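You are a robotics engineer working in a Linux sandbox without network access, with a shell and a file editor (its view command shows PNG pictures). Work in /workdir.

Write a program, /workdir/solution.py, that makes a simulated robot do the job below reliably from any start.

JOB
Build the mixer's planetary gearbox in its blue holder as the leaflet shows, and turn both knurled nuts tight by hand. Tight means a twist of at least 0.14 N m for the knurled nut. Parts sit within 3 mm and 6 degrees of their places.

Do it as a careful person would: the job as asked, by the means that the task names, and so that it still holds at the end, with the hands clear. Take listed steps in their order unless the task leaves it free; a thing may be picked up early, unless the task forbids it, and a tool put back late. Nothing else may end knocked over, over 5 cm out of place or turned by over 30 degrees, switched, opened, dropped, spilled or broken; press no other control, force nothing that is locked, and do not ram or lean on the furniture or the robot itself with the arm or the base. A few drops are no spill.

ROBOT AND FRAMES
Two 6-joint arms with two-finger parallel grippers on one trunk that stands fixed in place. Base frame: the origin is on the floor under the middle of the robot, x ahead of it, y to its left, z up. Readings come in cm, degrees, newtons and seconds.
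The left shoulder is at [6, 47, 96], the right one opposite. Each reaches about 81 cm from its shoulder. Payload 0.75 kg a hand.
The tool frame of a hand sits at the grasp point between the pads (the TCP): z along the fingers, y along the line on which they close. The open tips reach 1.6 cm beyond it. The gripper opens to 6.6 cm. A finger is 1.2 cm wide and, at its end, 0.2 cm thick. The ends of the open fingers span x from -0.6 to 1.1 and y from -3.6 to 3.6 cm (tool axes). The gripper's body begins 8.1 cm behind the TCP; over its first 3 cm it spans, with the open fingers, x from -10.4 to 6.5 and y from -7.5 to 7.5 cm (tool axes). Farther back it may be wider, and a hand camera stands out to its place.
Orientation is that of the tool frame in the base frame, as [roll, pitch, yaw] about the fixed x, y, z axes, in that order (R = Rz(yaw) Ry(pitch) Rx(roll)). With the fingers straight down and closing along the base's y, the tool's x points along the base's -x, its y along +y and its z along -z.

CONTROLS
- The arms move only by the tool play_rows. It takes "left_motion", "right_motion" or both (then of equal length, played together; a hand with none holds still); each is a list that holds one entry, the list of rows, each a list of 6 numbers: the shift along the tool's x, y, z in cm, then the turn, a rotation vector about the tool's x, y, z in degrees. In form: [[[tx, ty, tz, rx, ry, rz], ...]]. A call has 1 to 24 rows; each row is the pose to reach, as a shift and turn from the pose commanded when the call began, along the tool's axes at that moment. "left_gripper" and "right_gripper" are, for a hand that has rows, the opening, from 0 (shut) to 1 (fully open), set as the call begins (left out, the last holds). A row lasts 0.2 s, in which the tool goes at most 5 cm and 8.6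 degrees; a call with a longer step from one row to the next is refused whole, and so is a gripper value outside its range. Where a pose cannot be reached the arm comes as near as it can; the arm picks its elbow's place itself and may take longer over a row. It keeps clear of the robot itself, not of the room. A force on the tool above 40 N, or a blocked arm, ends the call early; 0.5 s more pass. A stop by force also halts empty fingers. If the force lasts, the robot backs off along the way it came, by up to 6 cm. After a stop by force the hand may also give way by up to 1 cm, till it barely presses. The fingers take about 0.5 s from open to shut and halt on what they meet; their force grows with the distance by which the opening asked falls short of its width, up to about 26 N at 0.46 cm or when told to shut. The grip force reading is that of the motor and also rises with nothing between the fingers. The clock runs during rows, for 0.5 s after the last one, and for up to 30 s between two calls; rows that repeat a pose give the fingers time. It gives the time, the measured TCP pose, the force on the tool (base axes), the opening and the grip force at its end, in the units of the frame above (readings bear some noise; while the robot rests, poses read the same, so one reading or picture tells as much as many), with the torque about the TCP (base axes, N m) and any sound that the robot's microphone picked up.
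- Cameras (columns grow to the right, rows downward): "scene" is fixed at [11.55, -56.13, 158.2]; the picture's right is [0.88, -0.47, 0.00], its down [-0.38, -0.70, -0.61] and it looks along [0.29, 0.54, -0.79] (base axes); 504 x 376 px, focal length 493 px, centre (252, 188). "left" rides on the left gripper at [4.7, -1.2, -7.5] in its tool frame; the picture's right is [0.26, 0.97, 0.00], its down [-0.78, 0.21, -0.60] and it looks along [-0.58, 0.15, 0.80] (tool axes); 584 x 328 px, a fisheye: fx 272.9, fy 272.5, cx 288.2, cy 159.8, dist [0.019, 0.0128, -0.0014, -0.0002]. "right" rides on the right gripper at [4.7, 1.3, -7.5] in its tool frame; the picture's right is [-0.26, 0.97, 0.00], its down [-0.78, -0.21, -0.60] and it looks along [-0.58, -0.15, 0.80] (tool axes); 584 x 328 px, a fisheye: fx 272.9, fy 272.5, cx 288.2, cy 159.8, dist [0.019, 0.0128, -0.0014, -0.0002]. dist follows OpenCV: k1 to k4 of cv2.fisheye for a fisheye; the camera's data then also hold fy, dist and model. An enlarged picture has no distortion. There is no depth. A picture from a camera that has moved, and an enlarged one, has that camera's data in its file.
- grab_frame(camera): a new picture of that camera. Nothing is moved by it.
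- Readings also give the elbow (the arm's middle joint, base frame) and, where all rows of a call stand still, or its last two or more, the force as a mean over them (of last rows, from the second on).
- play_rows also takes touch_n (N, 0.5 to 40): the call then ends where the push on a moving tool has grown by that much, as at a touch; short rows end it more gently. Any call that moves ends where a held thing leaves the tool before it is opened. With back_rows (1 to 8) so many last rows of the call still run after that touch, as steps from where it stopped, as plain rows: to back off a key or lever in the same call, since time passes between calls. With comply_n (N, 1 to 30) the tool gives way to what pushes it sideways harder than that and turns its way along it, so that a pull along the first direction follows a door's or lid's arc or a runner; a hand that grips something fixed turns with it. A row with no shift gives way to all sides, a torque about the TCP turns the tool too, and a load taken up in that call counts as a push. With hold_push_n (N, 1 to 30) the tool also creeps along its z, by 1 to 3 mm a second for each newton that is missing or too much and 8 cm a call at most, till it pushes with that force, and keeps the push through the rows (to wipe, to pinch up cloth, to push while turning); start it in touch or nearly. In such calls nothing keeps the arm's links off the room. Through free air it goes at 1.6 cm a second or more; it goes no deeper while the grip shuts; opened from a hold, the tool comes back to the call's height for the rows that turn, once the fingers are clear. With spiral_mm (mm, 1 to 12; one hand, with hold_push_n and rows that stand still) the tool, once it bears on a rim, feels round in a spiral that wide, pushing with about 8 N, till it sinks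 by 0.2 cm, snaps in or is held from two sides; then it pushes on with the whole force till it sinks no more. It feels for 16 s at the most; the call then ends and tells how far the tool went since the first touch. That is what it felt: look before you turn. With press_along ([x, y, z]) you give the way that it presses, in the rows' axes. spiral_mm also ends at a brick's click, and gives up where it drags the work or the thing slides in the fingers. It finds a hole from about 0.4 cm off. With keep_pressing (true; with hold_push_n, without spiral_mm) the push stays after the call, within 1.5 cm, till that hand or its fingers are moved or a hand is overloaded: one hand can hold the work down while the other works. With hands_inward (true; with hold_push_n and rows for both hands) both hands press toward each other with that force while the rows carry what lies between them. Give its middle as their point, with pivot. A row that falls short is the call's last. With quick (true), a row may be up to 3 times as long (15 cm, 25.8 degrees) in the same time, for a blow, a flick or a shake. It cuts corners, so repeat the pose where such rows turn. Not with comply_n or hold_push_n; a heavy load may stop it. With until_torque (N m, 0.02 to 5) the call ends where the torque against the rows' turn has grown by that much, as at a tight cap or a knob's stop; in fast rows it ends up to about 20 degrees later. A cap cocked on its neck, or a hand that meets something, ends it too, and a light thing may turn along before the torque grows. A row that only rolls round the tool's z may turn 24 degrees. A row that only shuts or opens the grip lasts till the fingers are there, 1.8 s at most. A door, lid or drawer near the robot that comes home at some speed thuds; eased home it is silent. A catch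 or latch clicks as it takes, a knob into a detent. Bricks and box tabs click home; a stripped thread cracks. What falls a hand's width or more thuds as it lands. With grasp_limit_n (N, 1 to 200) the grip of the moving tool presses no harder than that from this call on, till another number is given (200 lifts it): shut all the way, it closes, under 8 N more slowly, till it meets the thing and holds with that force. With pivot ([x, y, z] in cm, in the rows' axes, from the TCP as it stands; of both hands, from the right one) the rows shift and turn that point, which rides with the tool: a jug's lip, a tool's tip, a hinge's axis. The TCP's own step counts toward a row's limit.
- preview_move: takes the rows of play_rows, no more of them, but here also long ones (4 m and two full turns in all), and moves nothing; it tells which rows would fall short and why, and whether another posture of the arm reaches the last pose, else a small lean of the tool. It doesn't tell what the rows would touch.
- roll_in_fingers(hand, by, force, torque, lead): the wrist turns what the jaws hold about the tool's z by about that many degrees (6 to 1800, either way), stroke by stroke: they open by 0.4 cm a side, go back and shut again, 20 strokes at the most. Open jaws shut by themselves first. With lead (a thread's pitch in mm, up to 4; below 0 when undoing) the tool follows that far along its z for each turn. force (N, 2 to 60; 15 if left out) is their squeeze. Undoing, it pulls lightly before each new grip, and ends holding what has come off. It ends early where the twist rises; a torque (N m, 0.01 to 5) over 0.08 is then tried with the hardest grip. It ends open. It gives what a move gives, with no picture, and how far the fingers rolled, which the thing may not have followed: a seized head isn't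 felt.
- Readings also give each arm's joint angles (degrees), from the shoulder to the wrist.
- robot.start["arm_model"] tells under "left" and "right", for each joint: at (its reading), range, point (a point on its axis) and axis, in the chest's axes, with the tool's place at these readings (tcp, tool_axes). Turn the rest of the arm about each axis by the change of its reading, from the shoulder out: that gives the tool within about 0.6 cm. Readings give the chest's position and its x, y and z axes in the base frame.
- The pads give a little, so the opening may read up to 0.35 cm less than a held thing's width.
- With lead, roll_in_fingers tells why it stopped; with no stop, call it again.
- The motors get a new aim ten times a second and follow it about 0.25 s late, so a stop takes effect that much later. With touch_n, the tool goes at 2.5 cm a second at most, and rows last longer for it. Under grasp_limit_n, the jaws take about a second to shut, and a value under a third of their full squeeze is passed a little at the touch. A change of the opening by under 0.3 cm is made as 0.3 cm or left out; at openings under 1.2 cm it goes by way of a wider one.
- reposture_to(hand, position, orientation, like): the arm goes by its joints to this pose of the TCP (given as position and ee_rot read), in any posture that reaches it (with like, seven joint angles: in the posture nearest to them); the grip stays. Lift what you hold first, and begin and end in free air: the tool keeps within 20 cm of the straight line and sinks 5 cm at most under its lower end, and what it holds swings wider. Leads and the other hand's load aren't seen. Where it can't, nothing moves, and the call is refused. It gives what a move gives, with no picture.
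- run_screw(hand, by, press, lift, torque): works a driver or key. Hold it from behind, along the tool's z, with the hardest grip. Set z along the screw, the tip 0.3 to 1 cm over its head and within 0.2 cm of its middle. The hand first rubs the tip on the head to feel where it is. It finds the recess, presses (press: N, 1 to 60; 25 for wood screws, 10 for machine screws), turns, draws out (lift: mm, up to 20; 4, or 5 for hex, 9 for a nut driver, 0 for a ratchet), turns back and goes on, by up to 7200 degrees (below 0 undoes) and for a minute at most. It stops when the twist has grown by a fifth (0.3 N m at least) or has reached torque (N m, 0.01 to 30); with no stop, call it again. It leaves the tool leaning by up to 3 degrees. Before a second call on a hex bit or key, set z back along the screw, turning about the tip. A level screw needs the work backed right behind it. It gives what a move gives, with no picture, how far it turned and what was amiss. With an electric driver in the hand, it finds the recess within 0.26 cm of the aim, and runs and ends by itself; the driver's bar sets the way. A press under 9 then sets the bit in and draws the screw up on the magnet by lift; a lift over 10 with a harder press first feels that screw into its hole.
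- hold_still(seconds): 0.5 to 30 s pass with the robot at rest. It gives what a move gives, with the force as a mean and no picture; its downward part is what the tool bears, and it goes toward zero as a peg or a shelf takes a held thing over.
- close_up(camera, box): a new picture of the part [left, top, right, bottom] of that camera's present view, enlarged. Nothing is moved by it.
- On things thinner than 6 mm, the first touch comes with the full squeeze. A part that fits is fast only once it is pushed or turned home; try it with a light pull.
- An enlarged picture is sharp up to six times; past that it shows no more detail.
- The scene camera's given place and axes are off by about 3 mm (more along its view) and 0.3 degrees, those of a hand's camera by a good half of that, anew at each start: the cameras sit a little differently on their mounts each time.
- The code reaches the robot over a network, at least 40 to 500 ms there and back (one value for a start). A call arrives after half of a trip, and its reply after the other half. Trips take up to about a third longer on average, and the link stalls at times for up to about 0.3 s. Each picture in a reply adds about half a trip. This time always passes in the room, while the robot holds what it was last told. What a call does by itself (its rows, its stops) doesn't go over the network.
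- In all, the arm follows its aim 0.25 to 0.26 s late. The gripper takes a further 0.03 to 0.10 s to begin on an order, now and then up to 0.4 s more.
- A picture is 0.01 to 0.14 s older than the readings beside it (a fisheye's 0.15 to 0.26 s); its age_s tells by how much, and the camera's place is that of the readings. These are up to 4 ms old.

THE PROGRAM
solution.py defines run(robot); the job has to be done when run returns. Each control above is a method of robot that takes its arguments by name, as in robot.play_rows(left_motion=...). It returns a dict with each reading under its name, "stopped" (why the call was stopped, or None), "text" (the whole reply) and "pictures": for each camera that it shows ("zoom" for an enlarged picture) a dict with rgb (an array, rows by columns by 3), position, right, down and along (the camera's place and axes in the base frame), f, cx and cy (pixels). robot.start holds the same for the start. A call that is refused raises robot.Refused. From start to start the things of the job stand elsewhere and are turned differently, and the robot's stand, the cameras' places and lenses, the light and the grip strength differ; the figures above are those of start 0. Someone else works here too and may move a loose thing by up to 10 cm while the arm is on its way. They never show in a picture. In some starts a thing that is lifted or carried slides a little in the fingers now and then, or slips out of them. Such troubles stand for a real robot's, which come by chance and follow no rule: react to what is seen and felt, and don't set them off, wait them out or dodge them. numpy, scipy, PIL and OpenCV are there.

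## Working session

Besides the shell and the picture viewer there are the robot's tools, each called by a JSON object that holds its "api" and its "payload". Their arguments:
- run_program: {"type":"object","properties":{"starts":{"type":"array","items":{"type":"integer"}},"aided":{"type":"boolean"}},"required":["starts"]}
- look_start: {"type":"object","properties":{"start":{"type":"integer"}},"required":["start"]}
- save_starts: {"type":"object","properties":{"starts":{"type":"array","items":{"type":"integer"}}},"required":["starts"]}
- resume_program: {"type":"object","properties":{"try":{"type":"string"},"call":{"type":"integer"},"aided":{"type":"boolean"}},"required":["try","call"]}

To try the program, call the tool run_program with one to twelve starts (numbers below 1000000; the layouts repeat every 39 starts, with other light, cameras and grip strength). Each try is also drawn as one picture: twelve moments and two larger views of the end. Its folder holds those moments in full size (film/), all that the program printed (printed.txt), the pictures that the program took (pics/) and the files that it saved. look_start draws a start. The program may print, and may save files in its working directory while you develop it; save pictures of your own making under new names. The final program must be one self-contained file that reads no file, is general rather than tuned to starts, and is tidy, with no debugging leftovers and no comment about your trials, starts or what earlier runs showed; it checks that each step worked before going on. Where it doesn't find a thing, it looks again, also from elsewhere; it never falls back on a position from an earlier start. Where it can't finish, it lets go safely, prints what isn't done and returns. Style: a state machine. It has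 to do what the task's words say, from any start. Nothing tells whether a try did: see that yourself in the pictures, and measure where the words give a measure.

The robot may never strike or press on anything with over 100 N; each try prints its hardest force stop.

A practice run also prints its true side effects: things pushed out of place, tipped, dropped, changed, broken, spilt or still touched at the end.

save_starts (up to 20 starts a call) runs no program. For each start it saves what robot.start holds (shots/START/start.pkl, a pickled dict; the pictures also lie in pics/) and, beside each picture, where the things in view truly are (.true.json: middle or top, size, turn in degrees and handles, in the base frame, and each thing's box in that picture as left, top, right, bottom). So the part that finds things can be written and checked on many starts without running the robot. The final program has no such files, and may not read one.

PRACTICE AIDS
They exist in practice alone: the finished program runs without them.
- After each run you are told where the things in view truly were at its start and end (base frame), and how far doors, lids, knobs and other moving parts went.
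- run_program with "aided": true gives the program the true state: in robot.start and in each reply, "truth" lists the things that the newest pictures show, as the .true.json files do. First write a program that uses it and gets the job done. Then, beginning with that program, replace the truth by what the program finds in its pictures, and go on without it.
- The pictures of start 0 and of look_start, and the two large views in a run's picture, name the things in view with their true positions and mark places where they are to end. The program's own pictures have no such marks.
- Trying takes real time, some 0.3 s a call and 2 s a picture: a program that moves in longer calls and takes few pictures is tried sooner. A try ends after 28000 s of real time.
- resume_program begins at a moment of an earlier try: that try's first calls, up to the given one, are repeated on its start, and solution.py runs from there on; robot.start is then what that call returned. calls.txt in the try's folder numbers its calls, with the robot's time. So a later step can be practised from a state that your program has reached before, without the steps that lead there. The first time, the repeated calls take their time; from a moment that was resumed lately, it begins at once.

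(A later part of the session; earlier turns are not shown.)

View /workdir/v/a.png

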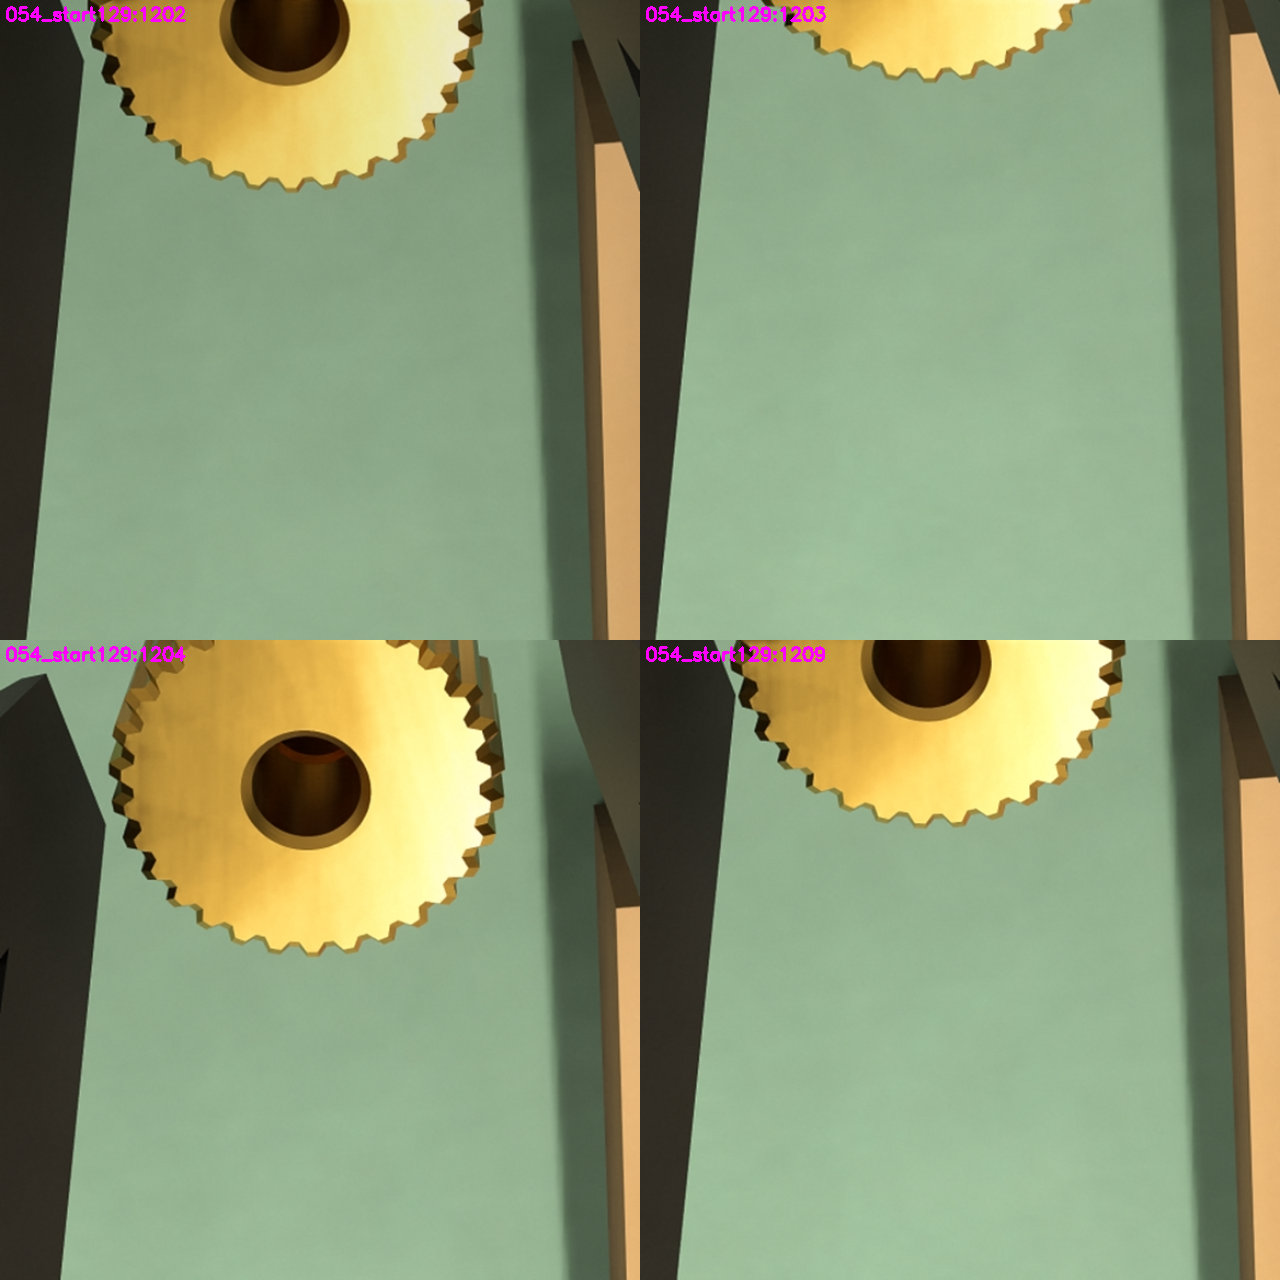

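```bash
cd /workdir; ls; cat mk; wc -l src/*.py; cat src/h_job.py
```

```text
__pycache__
dev
mk
mk2
pics
runs
sheet
shots
solution.py
src
start0
tile.py
v
#!/bin/sh
# mk [dev modules]   (R=run:call resumes from that checkpoint)
cd /workdir; (for f in src/*.py; do cat $f; printf '\n\n'; done; for f in "$@"; do cat dev/$f.py; done
if [ -n "$R" ]; then python3 - <<P
import glob,base64
r,c='$R'.split(':'); f=glob.glob('runs/%s*/state_%04d.pkl'%(r,int(c)))[0]
print('RESUME=%r'%base64.b64encode(open(f,'rb').read()))
P
fi; [ -n "$U" ] && echo "UPTO=$U") > solution.py; python3 -m py_compile solution.py
   122 src/a_geom.py
   138 src/b_shape.py
   280 src/c_view.py
   199 src/d_parts.py
   287 src/e_arm.py
   406 src/f_world.py
   171 src/g_see.py
   181 src/g_sort.py
   666 src/h_job.py
  2450 total
# ----------------------------------------------------------------------------------------------
# The job.
# ----------------------------------------------------------------------------------------------


@dataclass
class Step:
    kind: Kind
    host: int | None  # the step whose part carries this one
    place: tuple  # in the host's frame
    entry: float  # the height over its seat at which it first meets the gearbox
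    release: float  # the height at which the fingers have to let go


STEPS = [
    Step(HOUSING, None, (0, 0, 2.4), 1.2, 0),
    Step(LARGE_BEARING, 0, (0, 0, 1.7), 0.9, 0.5),
    Step(OUTPUT_CARRIER, 0, (0, 0, -1.6), 4.2, 0.3),
    *(Step(STEEL_PLANET, 2, (*at, 4.85), 1.15, 0.7) for at in pin_places(4)),
    Step(TALL_RING, 0, (0, 0, 2.6), 4.9, 0),
    Step(BLACK_CARRIER, 2, (0, 0, 4.9), 1.15, 0.2),
    *(Step(BRONZE_PLANET, 8, (*at, 1.77), 0.83, 0.3) for at in pin_places(3)),
    Step(SHORT_RING, 0, (0, 0, 4.6), 2.9, 0),
    Step(PINION, 8, (0, 0, 1.77), 0.9, 0),
    Step(COVER, 0, (0, 0, 6.0), 2.85, 0),
    Step(SMALL_BEARING, 14, (0, 0, 0.88), 1.95, 0.55),
    *(Step(NUT, 0, (*at, 6.8), 0.72, 0.5) for at in STUDS),
]
PITCH = 0.08
RUN_DOWN = 2100  # how far a nut turns before it nears its seat
TIGHT = 0.14  # N m
STATIONS = [(5, -15), (9, -30), (-10, -30), (-11, -11), (-11, 9), (4, 8), (9, 29), (-9, 27)]
STANDS = [(28, 25, 0), (22, 30, 35), (22, 30, -35), (22, 5, 0), (21, -20, 30), (19, -35, 20), (19, -30, -25)]
PATIENCE = 8  # setbacks in one step


class State(enum.Enum):
    (FIND_HOLDER, CALIBRATE, SURVEY, SEARCH, CHOOSE, PICK, INSERT, SET_DOWN, CHECK, SCREW, TIGHTEN,
     NEXT_STEP, RECOVER, GIVE_UP, FINISH, END) = range(16)


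class Job:
    """A state machine: each state is the method of its name, and returns the next state."""

    def __init__(self, robot):
        self.robot = robot
        self.arms = [Arm(robot, name) for name in ("left", "right")]
        self.scene = SceneCamera(robot)
        self.world = None
        self.arm = None  # the one at work; the other is parked
        self.plan = None
        self.grip = None  # the held part's pose in the tool's frame
        self.built = []
        self.stroke = None
        self.turned = 0  # by how much the step's nut has been turned
        self.failed = []  # the step's plans that did not work
        self.failed_strokes = []
        self.setbacks = 0
        self.last_seen = None  # where a part went missing
        self.doubts = []
        self.state = self.interrupted = State.FIND_HOLDER

    def run(self):
        while self.state is not State.END:
            try:
                self.state = getattr(self, self.state.name.lower())()
            except (Trouble, self.robot.Refused) as trouble:
                print(f"{self.state.name.lower()}: {trouble}")
                self.setbacks += 1
                if self.state is State.FINISH:
                    self.state = State.END
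                elif self.state is State.GIVE_UP:
                    self.state = State.FINISH
                elif self.world is None or self.setbacks > PATIENCE + 2:
                    self.state = State.GIVE_UP
                elif self.state is not State.RECOVER:
                    self.interrupted, self.state = self.state, State.RECOVER

    @property
    def step(self):
        return STEPS[len(self.built)]

    @property
    def seat(self):
        base = self.world.holder if self.step.host is None else self.built[self.step.host].frame
        return pose(carry(base, self.step.place), yaw=yaw_of(base))

    @property
    def rest(self):
        """Where the step's part should now be, once it is let go."""
        left = max(0, self.step.release - PITCH * self.turned / 360) if self.step.kind is NUT else 0
        return shifted(self.seat, UP * left)

    def lacking(self):
        needed = collections.Counter(step.kind for step in STEPS)
        return needed - collections.Counter(thing.kind for thing in self.world.things)

    # Moving about ------------------------------------------------------------------------------

    def go(self, arm, target):
        """Travel with what the arm holds, or else with open fingers."""
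        if self.arm not in (None, arm):
            self.park(self.arm)
        self.arm, arm.correction = arm, np.eye(4)
        if self.grip is None:
            arm.asked = FULL_OPENING
            travel(arm, target, self.world.foot, **{arm.name + "_gripper": 1.0})
        else:
            travel(arm, target, self.world.foot, self.plan.thing.kind.grip + 0.5)

    def park(self, arm):
        arm.correction = np.eye(4)
        travel(arm, pose(arm.chain.shoulder + (24, 0, 8), DOWN), self.world.foot if self.world else 99)

    # Getting to know the bench -----------------------------------------------------------------

    def find_holder(self):
        holder = seek_holder(self.scene, 0.01)
        for arm in self.arms:
            self.park(arm)
        if holder is None:
            holder = seek_holder(self.scene, 0.01)
        for arm in self.arms:
            if holder is None:
                travel(arm, pose((32, arm.chain.shoulder[1] / 5, BENCH + 28), about_y(-45) @ DOWN), 99)
                holder = seek_holder(arm, 3)
                self.park(arm)
        if holder is None:
            raise Trouble("the blue holder is not to be seen")
        self.world = World(holder)
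        return State.CALIBRATE

    def calibrate(self):
        """Look at the holder from several stands with each arm, and at the arm's own fingers."""
        world, seen, sights = self.world, self.world.holder, []
        for arm in self.arms:
            glimpses, before = [], len(sights)
            for distance, lean, turned in STANDS:
                target = find_viewpoint(world, arm, world.holder[:3, 3] + 2 * UP, distance, lean, turned)
                if target is None:
                    continue
                self.go(arm, target)
                doubt = 1 if len(sights) > before else 2.2
                view = arm.look(world.holder[:3, 3] + 2 * UP, 5 + 4 * doubt)
                found = fit_holder(view, world.holder, spread_of(doubt, 2 * doubt), 2.6 * doubt)
                if found.match > 0.55:
                    sights.append((arm, arm.angles, inverse(view.frame) @ found.motion @ world.holder))
                    world.holder = solve_offsets(self.arms, sights, seen)
                if not glimpses or (len(glimpses) == 1 and lean < -25):
                    glimpses.append(arm.look_at_fingers())
            if len(sights) < before + 3:
                raise Trouble(f"the {arm.name} camera does not make out the holder")
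            match, motion = fit_fingers(glimpses)
            note("fingers", match, motion[:3, 3], len(sights))
            if match > 0.5:
                arm.mount = inverse(motion) @ arm.mount
            world.holder = solve_offsets(self.arms, sights, seen)
            note(arm.offsets, world.holder[:3, 3], yaw_of(world.holder))
        self.world = World(world.holder)
        return State.SURVEY

    def look_round(self, point, fresh, lean=-20, turned=0, missed=()):
        """Look at the bench round a point, and closely at whatever is not among the fresh things."""
        world = self.world
        arm = self.arms[int(point[1] < world.holder[1, 3] / 2)]
        target = find_viewpoint(world, arm, point, 30, lean, turned)
        if target is None:
            return
        self.go(arm, target)
        wide = arm.look_wide()
        world.note_bench(wide)
        world.things = [thing for thing in world.things if thing.fitted or not vanished(wide, thing)]
        find_block(world, wide)
        tried = length(wide.grid[1] - point) > 13
        for _ in range(16):
            known = [thing for thing in world.things if thing.fitted or thing.kind is BLOCK] + fresh
            patches = [patch for patch in unexplained(world, wide, known, 0.7, 0.6) if tried[patch].mean() < 0.6]
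            if not patches:
                break
            places = wide.on_level(wide.grid[0][patches[0]], BENCH + 1)
            middle = (places.min(0) + places.max(0)) / 2
            radius = np.clip(length(places - middle).max() + 2 + 1.5 * (OUTPUT_CARRIER in missed), 5, 9)
            fresh += take_stock(world, arm.look(middle, radius), missed)
            tried |= patches[0] | (length(wide.grid[1] - middle) < 3)

    def survey(self):
        fresh = []
        for ahead, left in STATIONS:
            self.look_round(self.world.holder[:3, 3] + (ahead, left, 0), fresh)
        return State.SEARCH

    def search(self):
        """Look again for what is lacking: first where it was last, then everywhere from other sides,
        and then among the other job's things too."""
        world = self.world
        for lean, turned, beyond in ((-20, 0, False), (-5, 0, True), (0, 35, True), (-30, -35, True)):
            world.searched, fresh = world.own | beyond, []
            stations = [(0, 0), *STATIONS, *[(-10, BORDER - 5), (3, BORDER - 5)] * beyond]
            points = [world.holder[:3, 3] + (ahead, left, 0) for ahead, left in stations]
            if self.last_seen is not None:
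                points = sorted([self.last_seen, *points], key=lambda point: length(point - self.last_seen))
            for point in points:
                if not self.lacking():
                    return State.CHOOSE
                note("lacking", [kind.name for kind in self.lacking()])
                self.look_round(point, fresh, lean, turned, self.lacking())
        if any(thing.kind is self.step.kind for thing in world.loose()):
            return State.CHOOSE
        print(f"The {self.step.kind.name} is not to be found.")
        return State.GIVE_UP

    # Choosing what to move ---------------------------------------------------------------------

    def choose(self):
        """Plan to fit the step's part; if that cannot be done at once, to move it or another part."""
        world, arms, kind = self.world, self.arms, self.step.kind
        wanted = [thing for thing in world.loose() if thing.kind is kind]
        wanted = [thing for thing in wanted if world.in_holder(thing)] or wanted
        if not wanted:
            return State.SEARCH
        others = [thing for thing in world.loose() if thing not in wanted]

        def room(thing):
            return length((thing.middle - wanted[0].middle)[:2]) - thing.kind.size / 2 - thing.kind.height

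        near = sorted((thing for thing in others if room(thing) < 5.5 and not thing.set_aside), key=room)

        def plans():
            yield from (plan_aside(world, arms, thing, self.failed)
                        for thing in others if world.hinders(thing, wanted))
            yield cheapest(self.plan_fitting(thing, thing.frame) for thing in wanted)
            self.setbacks += 1
            if self.setbacks < PATIENCE:
                yield plan_aside(world, arms, wanted[0], self.failed, onward=self.plan_fitting)
                yield from (plan_aside(world, arms, thing, self.failed) for thing in near)

        self.plan = next(filter(None, plans()), None)
        if self.plan is None:
            world.forget(*wanted)
            raise Trouble(f"there is no way to bring the {kind.name} to its place")
        return State.PICK

    def plan_fitting(self, thing, start):
        goal = shifted(self.seat, UP * self.step.release)
        plan = plan_transfer(self.world, self.arms, thing, start, goal, self.step.entry + 3, self.failed)
        return plan and replace(plan, fits=True)

    def next_step(self):
        self.plan.thing.fitted = True
        self.built.append(self.plan.thing)
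        self.plan, self.failed, self.failed_strokes, self.setbacks, self.turned = None, [], [], 0, 0
        return State.FINISH if len(self.built) == len(STEPS) else State.CHOOSE

    # Taking a part -----------------------------------------------------------------------------

    def locate(self, search):
        """Look at the loose part; correct where it lies and how the arm stands to the bench."""
        arm, thing, kind = self.arm, self.plan.thing, self.plan.thing.kind
        view = arm.look(thing.middle, kind.size * 0.6 + search + 0.6)
        others = [(*body, 0.05) for body in self.world.bodies(thing)]
        spread = resting_spread(kind, thing.frame, search, 0.4)
        match, frame = fit_part(view, kind, thing.frame, spread, others, search)
        note("locate", kind.name, match, gap(frame, thing.frame))
        if (not matches(self.world, view, kind, frame, match + 0.05)
                or not view.has_colour(kind.colour, kind.shape, frame, others, strict=False)):
            raise Trouble(f"the {kind.name} is not where it was")
        level = frame if tipped(frame) else tilted_to(frame, tilt_of(thing.frame), kind.middle(frame))
        sunk = kind.heights(thing.frame)[0] - kind.heights(level)[0]
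        # A picture tells the distance of a small part less surely than the arm knows its height.
        ray = unit(kind.middle(frame) - view.eye) * np.clip((3.3 / kind.width) ** 2, 0.5, 2.5)
        along = ray * ray[2] * sunk / (1 + ray[2] ** 2)
        thing.frame = shifted(level, np.r_[along[:2], sunk])
        arm.correct(shifted(frame, along) @ inverse(thing.frame), view)

    def pick(self):
        plan = self.plan
        arm, thing, kind = plan.arm, plan.thing, plan.thing.kind
        note("==", kind.name, arm.name, plan.lean, plan.pick_yaw, plan.place_yaw, plan.cost, "" if plan.fits else "ASIDE", thing.middle, tilt_of(thing.frame))

        def target(height=0.0):
            return shifted(tool_for(kind, thing.frame, plan.lean, plan.pick_yaw), UP * height)

        tool = target()
        above = kind.heights(thing.frame)[1] - carry(tool, TIP_CORNERS)[:, 2].min() + 2.5
        back = -unit(tool[:3, 2] * (1, 1, 0)) * above * max(0, math.tan(lean_of(tool) * RAD) - 0.2)
        self.go(arm, shifted(target(above), back))
        self.locate(1.7)
        arm.grip(open_for(kind))
        near = min(1.2, above - 2)
        arm.glide(arm.line(arm.tool, target(above - 1.7)) + arm.line(target(above - 1.7), target(near)), 0.5)
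        self.locate(0.4)
        arm.settle(target(0.5), within=0.12)
        arm.settle(target(0.06), within=0.1, under=0.1)
< truncated lines 327-392 >
...rm.force[2]], 0, np.inf, np.inf
        trace = []
        for count in range(80):
            guided = height < step.entry - 0.35  # then it is the gripped end that has to be steered
            point = carry(self.grip, UP * step.kind.grip * guided)
            miss = arm.miss(self.carrying_to(self.seat, step.release), point)
            height, aside = step.release - miss[2], length(miss[:2])
            push, inside = arm.force[2] - np.median(free), height < step.entry - 0.5
            trace.append("%.2f/%.2f/%.0f" % (height - step.entry, aside, push))
            if height < held_at - 0.25:
                touches, held_at = 0, height
            nearly = -miss[2] < np.clip((step.entry - step.release) / 3, 0.13, 0.25)
            if miss[2] > -0.06 or touches > (2 if nearly else 8 if inside else 26):
                break
            if push > (4.5 if inside and not nearly else 2.5) and height < step.entry + 0.3:
                touches += 1
                if touches > 3 and not inside:
                    miss[:2] += heading(55.0 * touches)[:2] * min(0.2, 0.02 + 0.012 * touches)
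                miss[2] = np.clip((push - (7 if inside else 5)) / 25, -0.08, 0.15)
            elif height > step.entry - 0.15 and not nearly:
                miss[2] = -np.clip(height - step.entry - 0.1, 0.2 if aside < 0.08 + count / 300 else 0.02, 0.3)
            else:
                miss[2] = max(miss[2] - 0.05, -0.4)
                miss[:2] *= max(0, 1 - 0.05 / aside)
            if height > step.entry + 0.15:
                free.append(arm.force[2])
            arm.approach(miss, point, 0.55 if guided else 0.8)
        note("down", *trace, "left", height - step.release)
        if push > 2.5:
            arm.relax()
        if height < step.entry - 0.35 and step.kind in (BLACK_CARRIER, BRONZE_PLANET):
            self.centre_carrier()

    def centre_carrier(self):
        """The black carrier floats between the planets, and the next ring only goes over it while it
        is on the axis. Bring it there by the part in the fingers."""
        floating, foot = self.built[8:], self.grip[:3, 3]
        if floating:
            move(floating, pose((self.built[0].frame - floating[0].frame)[:3, 3] * (1, 1, 0)))
        aside = self.arm.miss(self.carrying_to(self.seat, 0), foot)[:3] * (1, 1, 0)
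        note("centre", aside)
        self.arm.settle(shifted(self.arm.tool, aside), foot, 0.06)

    def sight_stud(self):
        """A held nut hides its stud: draw it aside to see how the gearbox has turned."""
        over = self.carrying_to(self.seat, self.step.entry + 1.2)
        way = unit(over[:3, 0] * (1, 1, 0))
        self.arm.slide(shifted(over, -3 * way * np.sign(way[0])), 0.4)
        self.sight_gearbox(self.step.entry)
        self.arm.slide(over, 0.4)

    def insert(self):
        arm, step, kind, entry = self.arm, self.step, self.step.kind, self.step.entry

        def target(height):
            return self.carrying_to(self.seat, height)

        def watch(search=0.0):
            self.check_grip(self.sight_gearbox(entry, search))
            miss = arm.miss(target(0), self.grip[:3, 3])
            note("seen", miss, "over entry", -miss[2] - entry)
            return -miss[2], length(miss[:2]), length(miss[3:5])

        def home(height, aside, tilt, tried):
            if kind is NUT:
                return aside < 0.35 and height < entry + (0.03 if aside < 0.09 else -0.09)
            if kind.eared and tilt > 6:  # on one stud only
                return False
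            return (height < step.release + (0.3 if aside < 0.07 else 0.15)
                    or height < entry - (2 if tried < 2 else 0.35))

        self.go(arm, target(max(entry + 1.5, BENCH + 10.5 - self.seat[2, 3] - kind.grip)))
        height = watch(1.0)[0]
        if height > entry + 1.7:
            arm.glide(arm.line(arm.tool, target(height)) + arm.line(target(height), target(entry + 1.2)), 0.4)
        for tried in range(4):
            arm.settle(target(entry + 0.6), self.grip[:3, 3], 0.12)
            watch()
            self.lower()
            if home(*watch(), tried):
                self.let_go(target(self.rest[2, 3] - self.seat[2, 3]) @ self.grip)
                return State.CHECK
            show_truth(kind)
            arm.slide(target(entry + 0.9), 0.2)
            if kind is NUT:
                self.sight_stud()
        raise Trouble(f"the {kind.name} does not go in")

    def let_go(self, resting):
        """Open as far as there is room, and rise."""
        arm, thing, kind = self.arm, self.plan.thing, self.plan.thing.kind
        points = self.world.obstacles(resting[:3, 3] + UP * kind.grip, thing)
        widths = [width for width in np.linspace(open_for(kind), kind.width + 0.5, 4)
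                  if self.world.clearance(shifted(arm.tool, UP * 0.2), width, points) > 0.1]
        thing.frame, self.grip = resting, None
        arm.grip(max(widths, default=kind.width + 0.5))
        arm.rise(max(3, max(kind.heights(resting)[1] + 3, BENCH + 12) - arm.tool[2, 3]), 0.4)
        arm.grip(FULL_OPENING)

    def see_seated(self, view):
        """The step's part's pose if the view shows it in its place, else None."""
        thing, kind = self.plan.thing, self.step.kind
        others = [(*body, 0.02) for body in self.world.bodies(thing)]
        start = pose(self.rest[:3, 3], yaw=yaw_of(thing.frame))
        spread, play = resting_spread(kind, start, 0.1, 0.3), 0.4 if kind is NUT else 0.22
        match, frame = fit_part(view, kind, start, spread, others)
        if match < 0.5:
            match, frame = fit_part(view, kind, start, spread, others, play)
        miss = frame[:3, 3] - start[:3, 3]
        note("placed", match, gap(frame, start))
        if match < 0.5 or length(miss[:2]) > play or abs(miss[2]) > 2.1 * play:
            return None
        thing.frame = pose(start[:3, 3] + np.clip(miss, -0.06, 0.06) * (0.5, 0.5, 0), yaw=yaw_of(frame))
        return frame

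    def check(self):
        """See that the part sits in its place; if one view leaves a doubt, look from other sides."""
        world, thing, kind, views, seated = self.world, self.plan.thing, self.step.kind, [], False
        following = State.SCREW if kind is NUT else State.NEXT_STEP
        thing.frame = pose(self.rest[:3, 3], yaw=yaw_of(thing.frame))
        for stand in (None, (-25, 0), (5, 40), (5, -40)):
            target = stand and find_viewpoint(world, self.arm, carry(self.seat, UP * kind.height), 18, *stand)
            if target is not None:
                self.go(self.arm, target)
            with contextlib.suppress(Trouble):
                views.append(self.sight_gearbox(kind.grip, 1.0 if stand else 0.0))
                seated |= self.see_seated(views[-1]) is not None
            if seated and (stand is None or kind is NUT):
                return following
        if not views:
            raise Trouble("the gearbox is not to be made out")
        others = [(*body, 0.02) for body in world.bodies(thing)]
        match, frame = fit_caught(views[1:] or views, kind, thing.frame, self.step.entry, others)
        note("caught", match, gap(frame, thing.frame))
        if seated and (match < 0.5 or tilt_of(frame) < 8):
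            return following
        if kind is LARGE_BEARING and match > 0.5 and length((kind.middle(frame) - self.seat[:3, 3])[:2]) < 0.3:
            return following  # it is cocked in its bore, and the carrier's shaft will right it
        print(f"check: the {kind.name} does not sit in its place")
        self.failed.append(self.plan)
        self.plan, self.turned, self.setbacks = None, 0, self.setbacks + 1
        if match > 0.5:
            thing.frame = frame
        else:
            world.things.remove(thing)
            self.last_seen = world.holder[:3, 3]
        return State.SEARCH if self.setbacks < PATIENCE else State.GIVE_UP

    def set_down(self):
        """Put the held part on the bench, feeling for it."""
        arm, plan, kind = self.arm, self.plan, self.plan.thing.kind
        self.go(arm, self.carrying_to(plan.goal, 3))
        self.follow_grip(self.look_at_held())
        arm.slide(self.carrying_to(plan.goal, 1.5), 0.4)
        arm.settle(self.carrying_to(plan.goal, 1.2), self.grip[:3, 3], 0.3)
        free = [arm.force[2]]
        trace = []
        for _ in range(30):
            miss = arm.miss(self.carrying_to(plan.goal, -1), self.grip[:3, 3])
            trace.append("%.2f/%.0f" % (-1 - miss[2], arm.force[2]))
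            if miss[2] > 0 or (miss[2] > -1.7 and arm.force[2] > np.median(free[:4]) + 4):
                break
            free.append(arm.force[2])
            arm.approach(np.r_[0, 0, -0.2, miss[3:]], self.grip[:3, 3])
        note("set down", *trace)
        arm.relax()
        self.let_go(self.world.laid_down(kind, arm.tool @ self.grip))
        self.locate(0.8)
        self.plan, plan.thing.set_aside = None, True
        return State.CHOOSE

    # Turning a nut -----------------------------------------------------------------------------

    def watch_nut(self, search=0.0):
        """Correct how the arm stands to the nut. Returns the nut's height over its seat."""
        self.sight_gearbox(1, search)
        view = self.arm.look(NUT.middle(self.rest), 2.2)
        frame = self.see_seated(view)
        nut_truth(self, self.turned)
        if frame is None:
            raise Trouble("the nut is not where it should be on its stud")
        seen = on_same_ray(view, NUT, frame, NUT.middle(self.rest)[2])
        self.arm.correct(pose(0.7 * (seen - self.rest)[:3, 3]), view)
        return frame[2, 3] - self.seat[2, 3]

    def reach_nut(self, spans, depth, opening):
        """Plan a stroke, and bring the open fingers round the nut."""
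        stroke = self.stroke = plan_stroke(self.world, self.arms, self.plan.thing, self.seat,
                                           spans, depth, opening, self.failed_strokes)
        note("strokes", stroke.arm.name, stroke.lean, stroke.first, stroke.span)
        self.go(stroke.arm, stroke.tool(self.rest, height=3 + depth))
        self.watch_nut(1.0)
        self.arm.grip(opening)
        self.arm.slide(stroke.tool(self.rest, height=1.3 + depth), 0.4)
        self.watch_nut()
        self.arm.settle(stroke.tool(self.rest), under=0.2)

    def turn_nut(self, force=200):
        """One stroke, there and back. Returns the twist at its end."""
        arm, stroke = self.arm, self.stroke
        arm.settle(stroke.tool(self.rest), within=0.15, under=0.2)
        if force:
            arm.grip(0, force)
            if not arm.holds(NUT):
                raise Trouble("the fingers did not shut on the nut")
        stroke.play(self.rest, 0, 1)
        twist, miss = arm.torque[2], arm.miss(stroke.tool(self.rest, 1), PINCH)
        note("stroke", self.turned, force, arm.torque, arm.force, arm.opening, miss, stroke.drift)
        if force:
            arm.grip(stroke.opening)
            self.turned += stroke.span
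            if self.turned < RUN_DOWN:
                stroke.drift[:2] -= 0.5 * miss[:2]
        stroke.play(self.rest, 1, 0)
        return twist

    def screw(self):
        """Run the nut down its stud in long strokes."""
        if self.turned + 120 <= RUN_DOWN:
            self.reach_nut(range(30, 121, 10), 0, 3.2)
            for count in range(int(RUN_DOWN - self.turned) // self.stroke.span):
                self.turn_nut(200 if count else 12)
                if count % 5 == 1:
                    self.watch_nut()
            self.arm.rise(3, 0.3)
            height = self.watch_nut(0.6)
            if height > 0.35:
                self.turned = max(0, self.step.release - height) / PITCH * 360
                raise Trouble("the nut does not come down")
        return State.TIGHTEN

    def tighten(self):
        """Go on in short strokes with a low, hard grip, till the fingers have slipped on the nut
        several times under a twist that is tight. The first strokes, with open fingers, tell what
        twist the arm's own friction shows."""
        self.reach_nut([30], 0.45, 2.8)
        idle = np.median([self.turn_nut(0) for _ in range(3)])
        slips = []
        for count in range(45):
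            twist = self.turn_nut() - idle
            if twist > 0.06:
                slips.append(twist)
            if len(slips) >= 7 and np.percentile(slips[-7:], 70) >= TIGHT or len(slips) == 20:
                break
            if count % 6 == 5:
                self.watch_nut()
        note("tight", idle, np.array(slips))
        if len(slips) < 7:
            raise Trouble("the nut does not get tight")
        if max(slips) < TIGHT:
            self.doubts.append(f"a nut took only about {max(slips):.2f} N m before the fingers slipped")
        self.arm.rise(3.5, 0.3)
        self.watch_nut(0.6)
        return State.NEXT_STEP

    # When things go wrong ----------------------------------------------------------------------

    def recover(self):
        """Get the hand free, and find out where things stand."""
        world, arm, plan, state = self.world, self.arm, self.plan, self.interrupted
        if arm:
            arm.send([arm.aim])
        if plan and self.grip is not None and arm.opening > 0.4:
            self.failed.append(plan)
            arm.rise(2 + self.step.entry, 0.2)
            self.plan = plan_aside(world, [arm], plan.thing, self.failed, plan) or plan
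            return State.GIVE_UP if self.plan is plan else State.SET_DOWN
        self.grip = None
        if arm:
            if arm.asked == 0:
                arm.grip(arm.opening + 0.8)
            arm.rise(max(2, BENCH + 13 - arm.tool[2, 3]), 0.3)
            arm.grip(FULL_OPENING)
        if self.setbacks >= PATIENCE:
            return State.GIVE_UP
        if plan is None:
            return state
        if state in (State.SCREW, State.TIGHTEN):
            self.failed_strokes.append(self.stroke or plan)
            return State.CHECK
        self.failed.append(plan)
        if state is State.CHECK or (state is State.INSERT and length((arm.tool - self.seat)[:2, 3]) < 6):
            return State.CHECK
        world.forget(plan.thing)
        self.plan, self.last_seen = None, np.r_[arm.tool[:2, 3], BENCH]
        return State.SEARCH

    def give_up(self):
        """Leave what is still in the hand on whatever lies under it."""
        arm = self.arm
        if self.grip is not None:
            with contextlib.suppress(Trouble):
                arm.slide(shifted(arm.tool, UP * (BENCH + 1 - arm.tool[2, 3])), 0.2, touch_n=6)
            self.grip = None
            arm.grip(arm.opening + 1)
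            arm.rise(8, 0.3)
        return State.FINISH

    def finish(self):
        undone = [step.kind.name for step in STEPS[len(self.built):]] + self.doubts
        print("Not done: " + ", ".join(undone) if undone else "The gearbox is built and its nuts are tight.")
        if self.arm:
            self.park(self.arm)
        return State.END


def run(robot):
    Job(robot).run()
```

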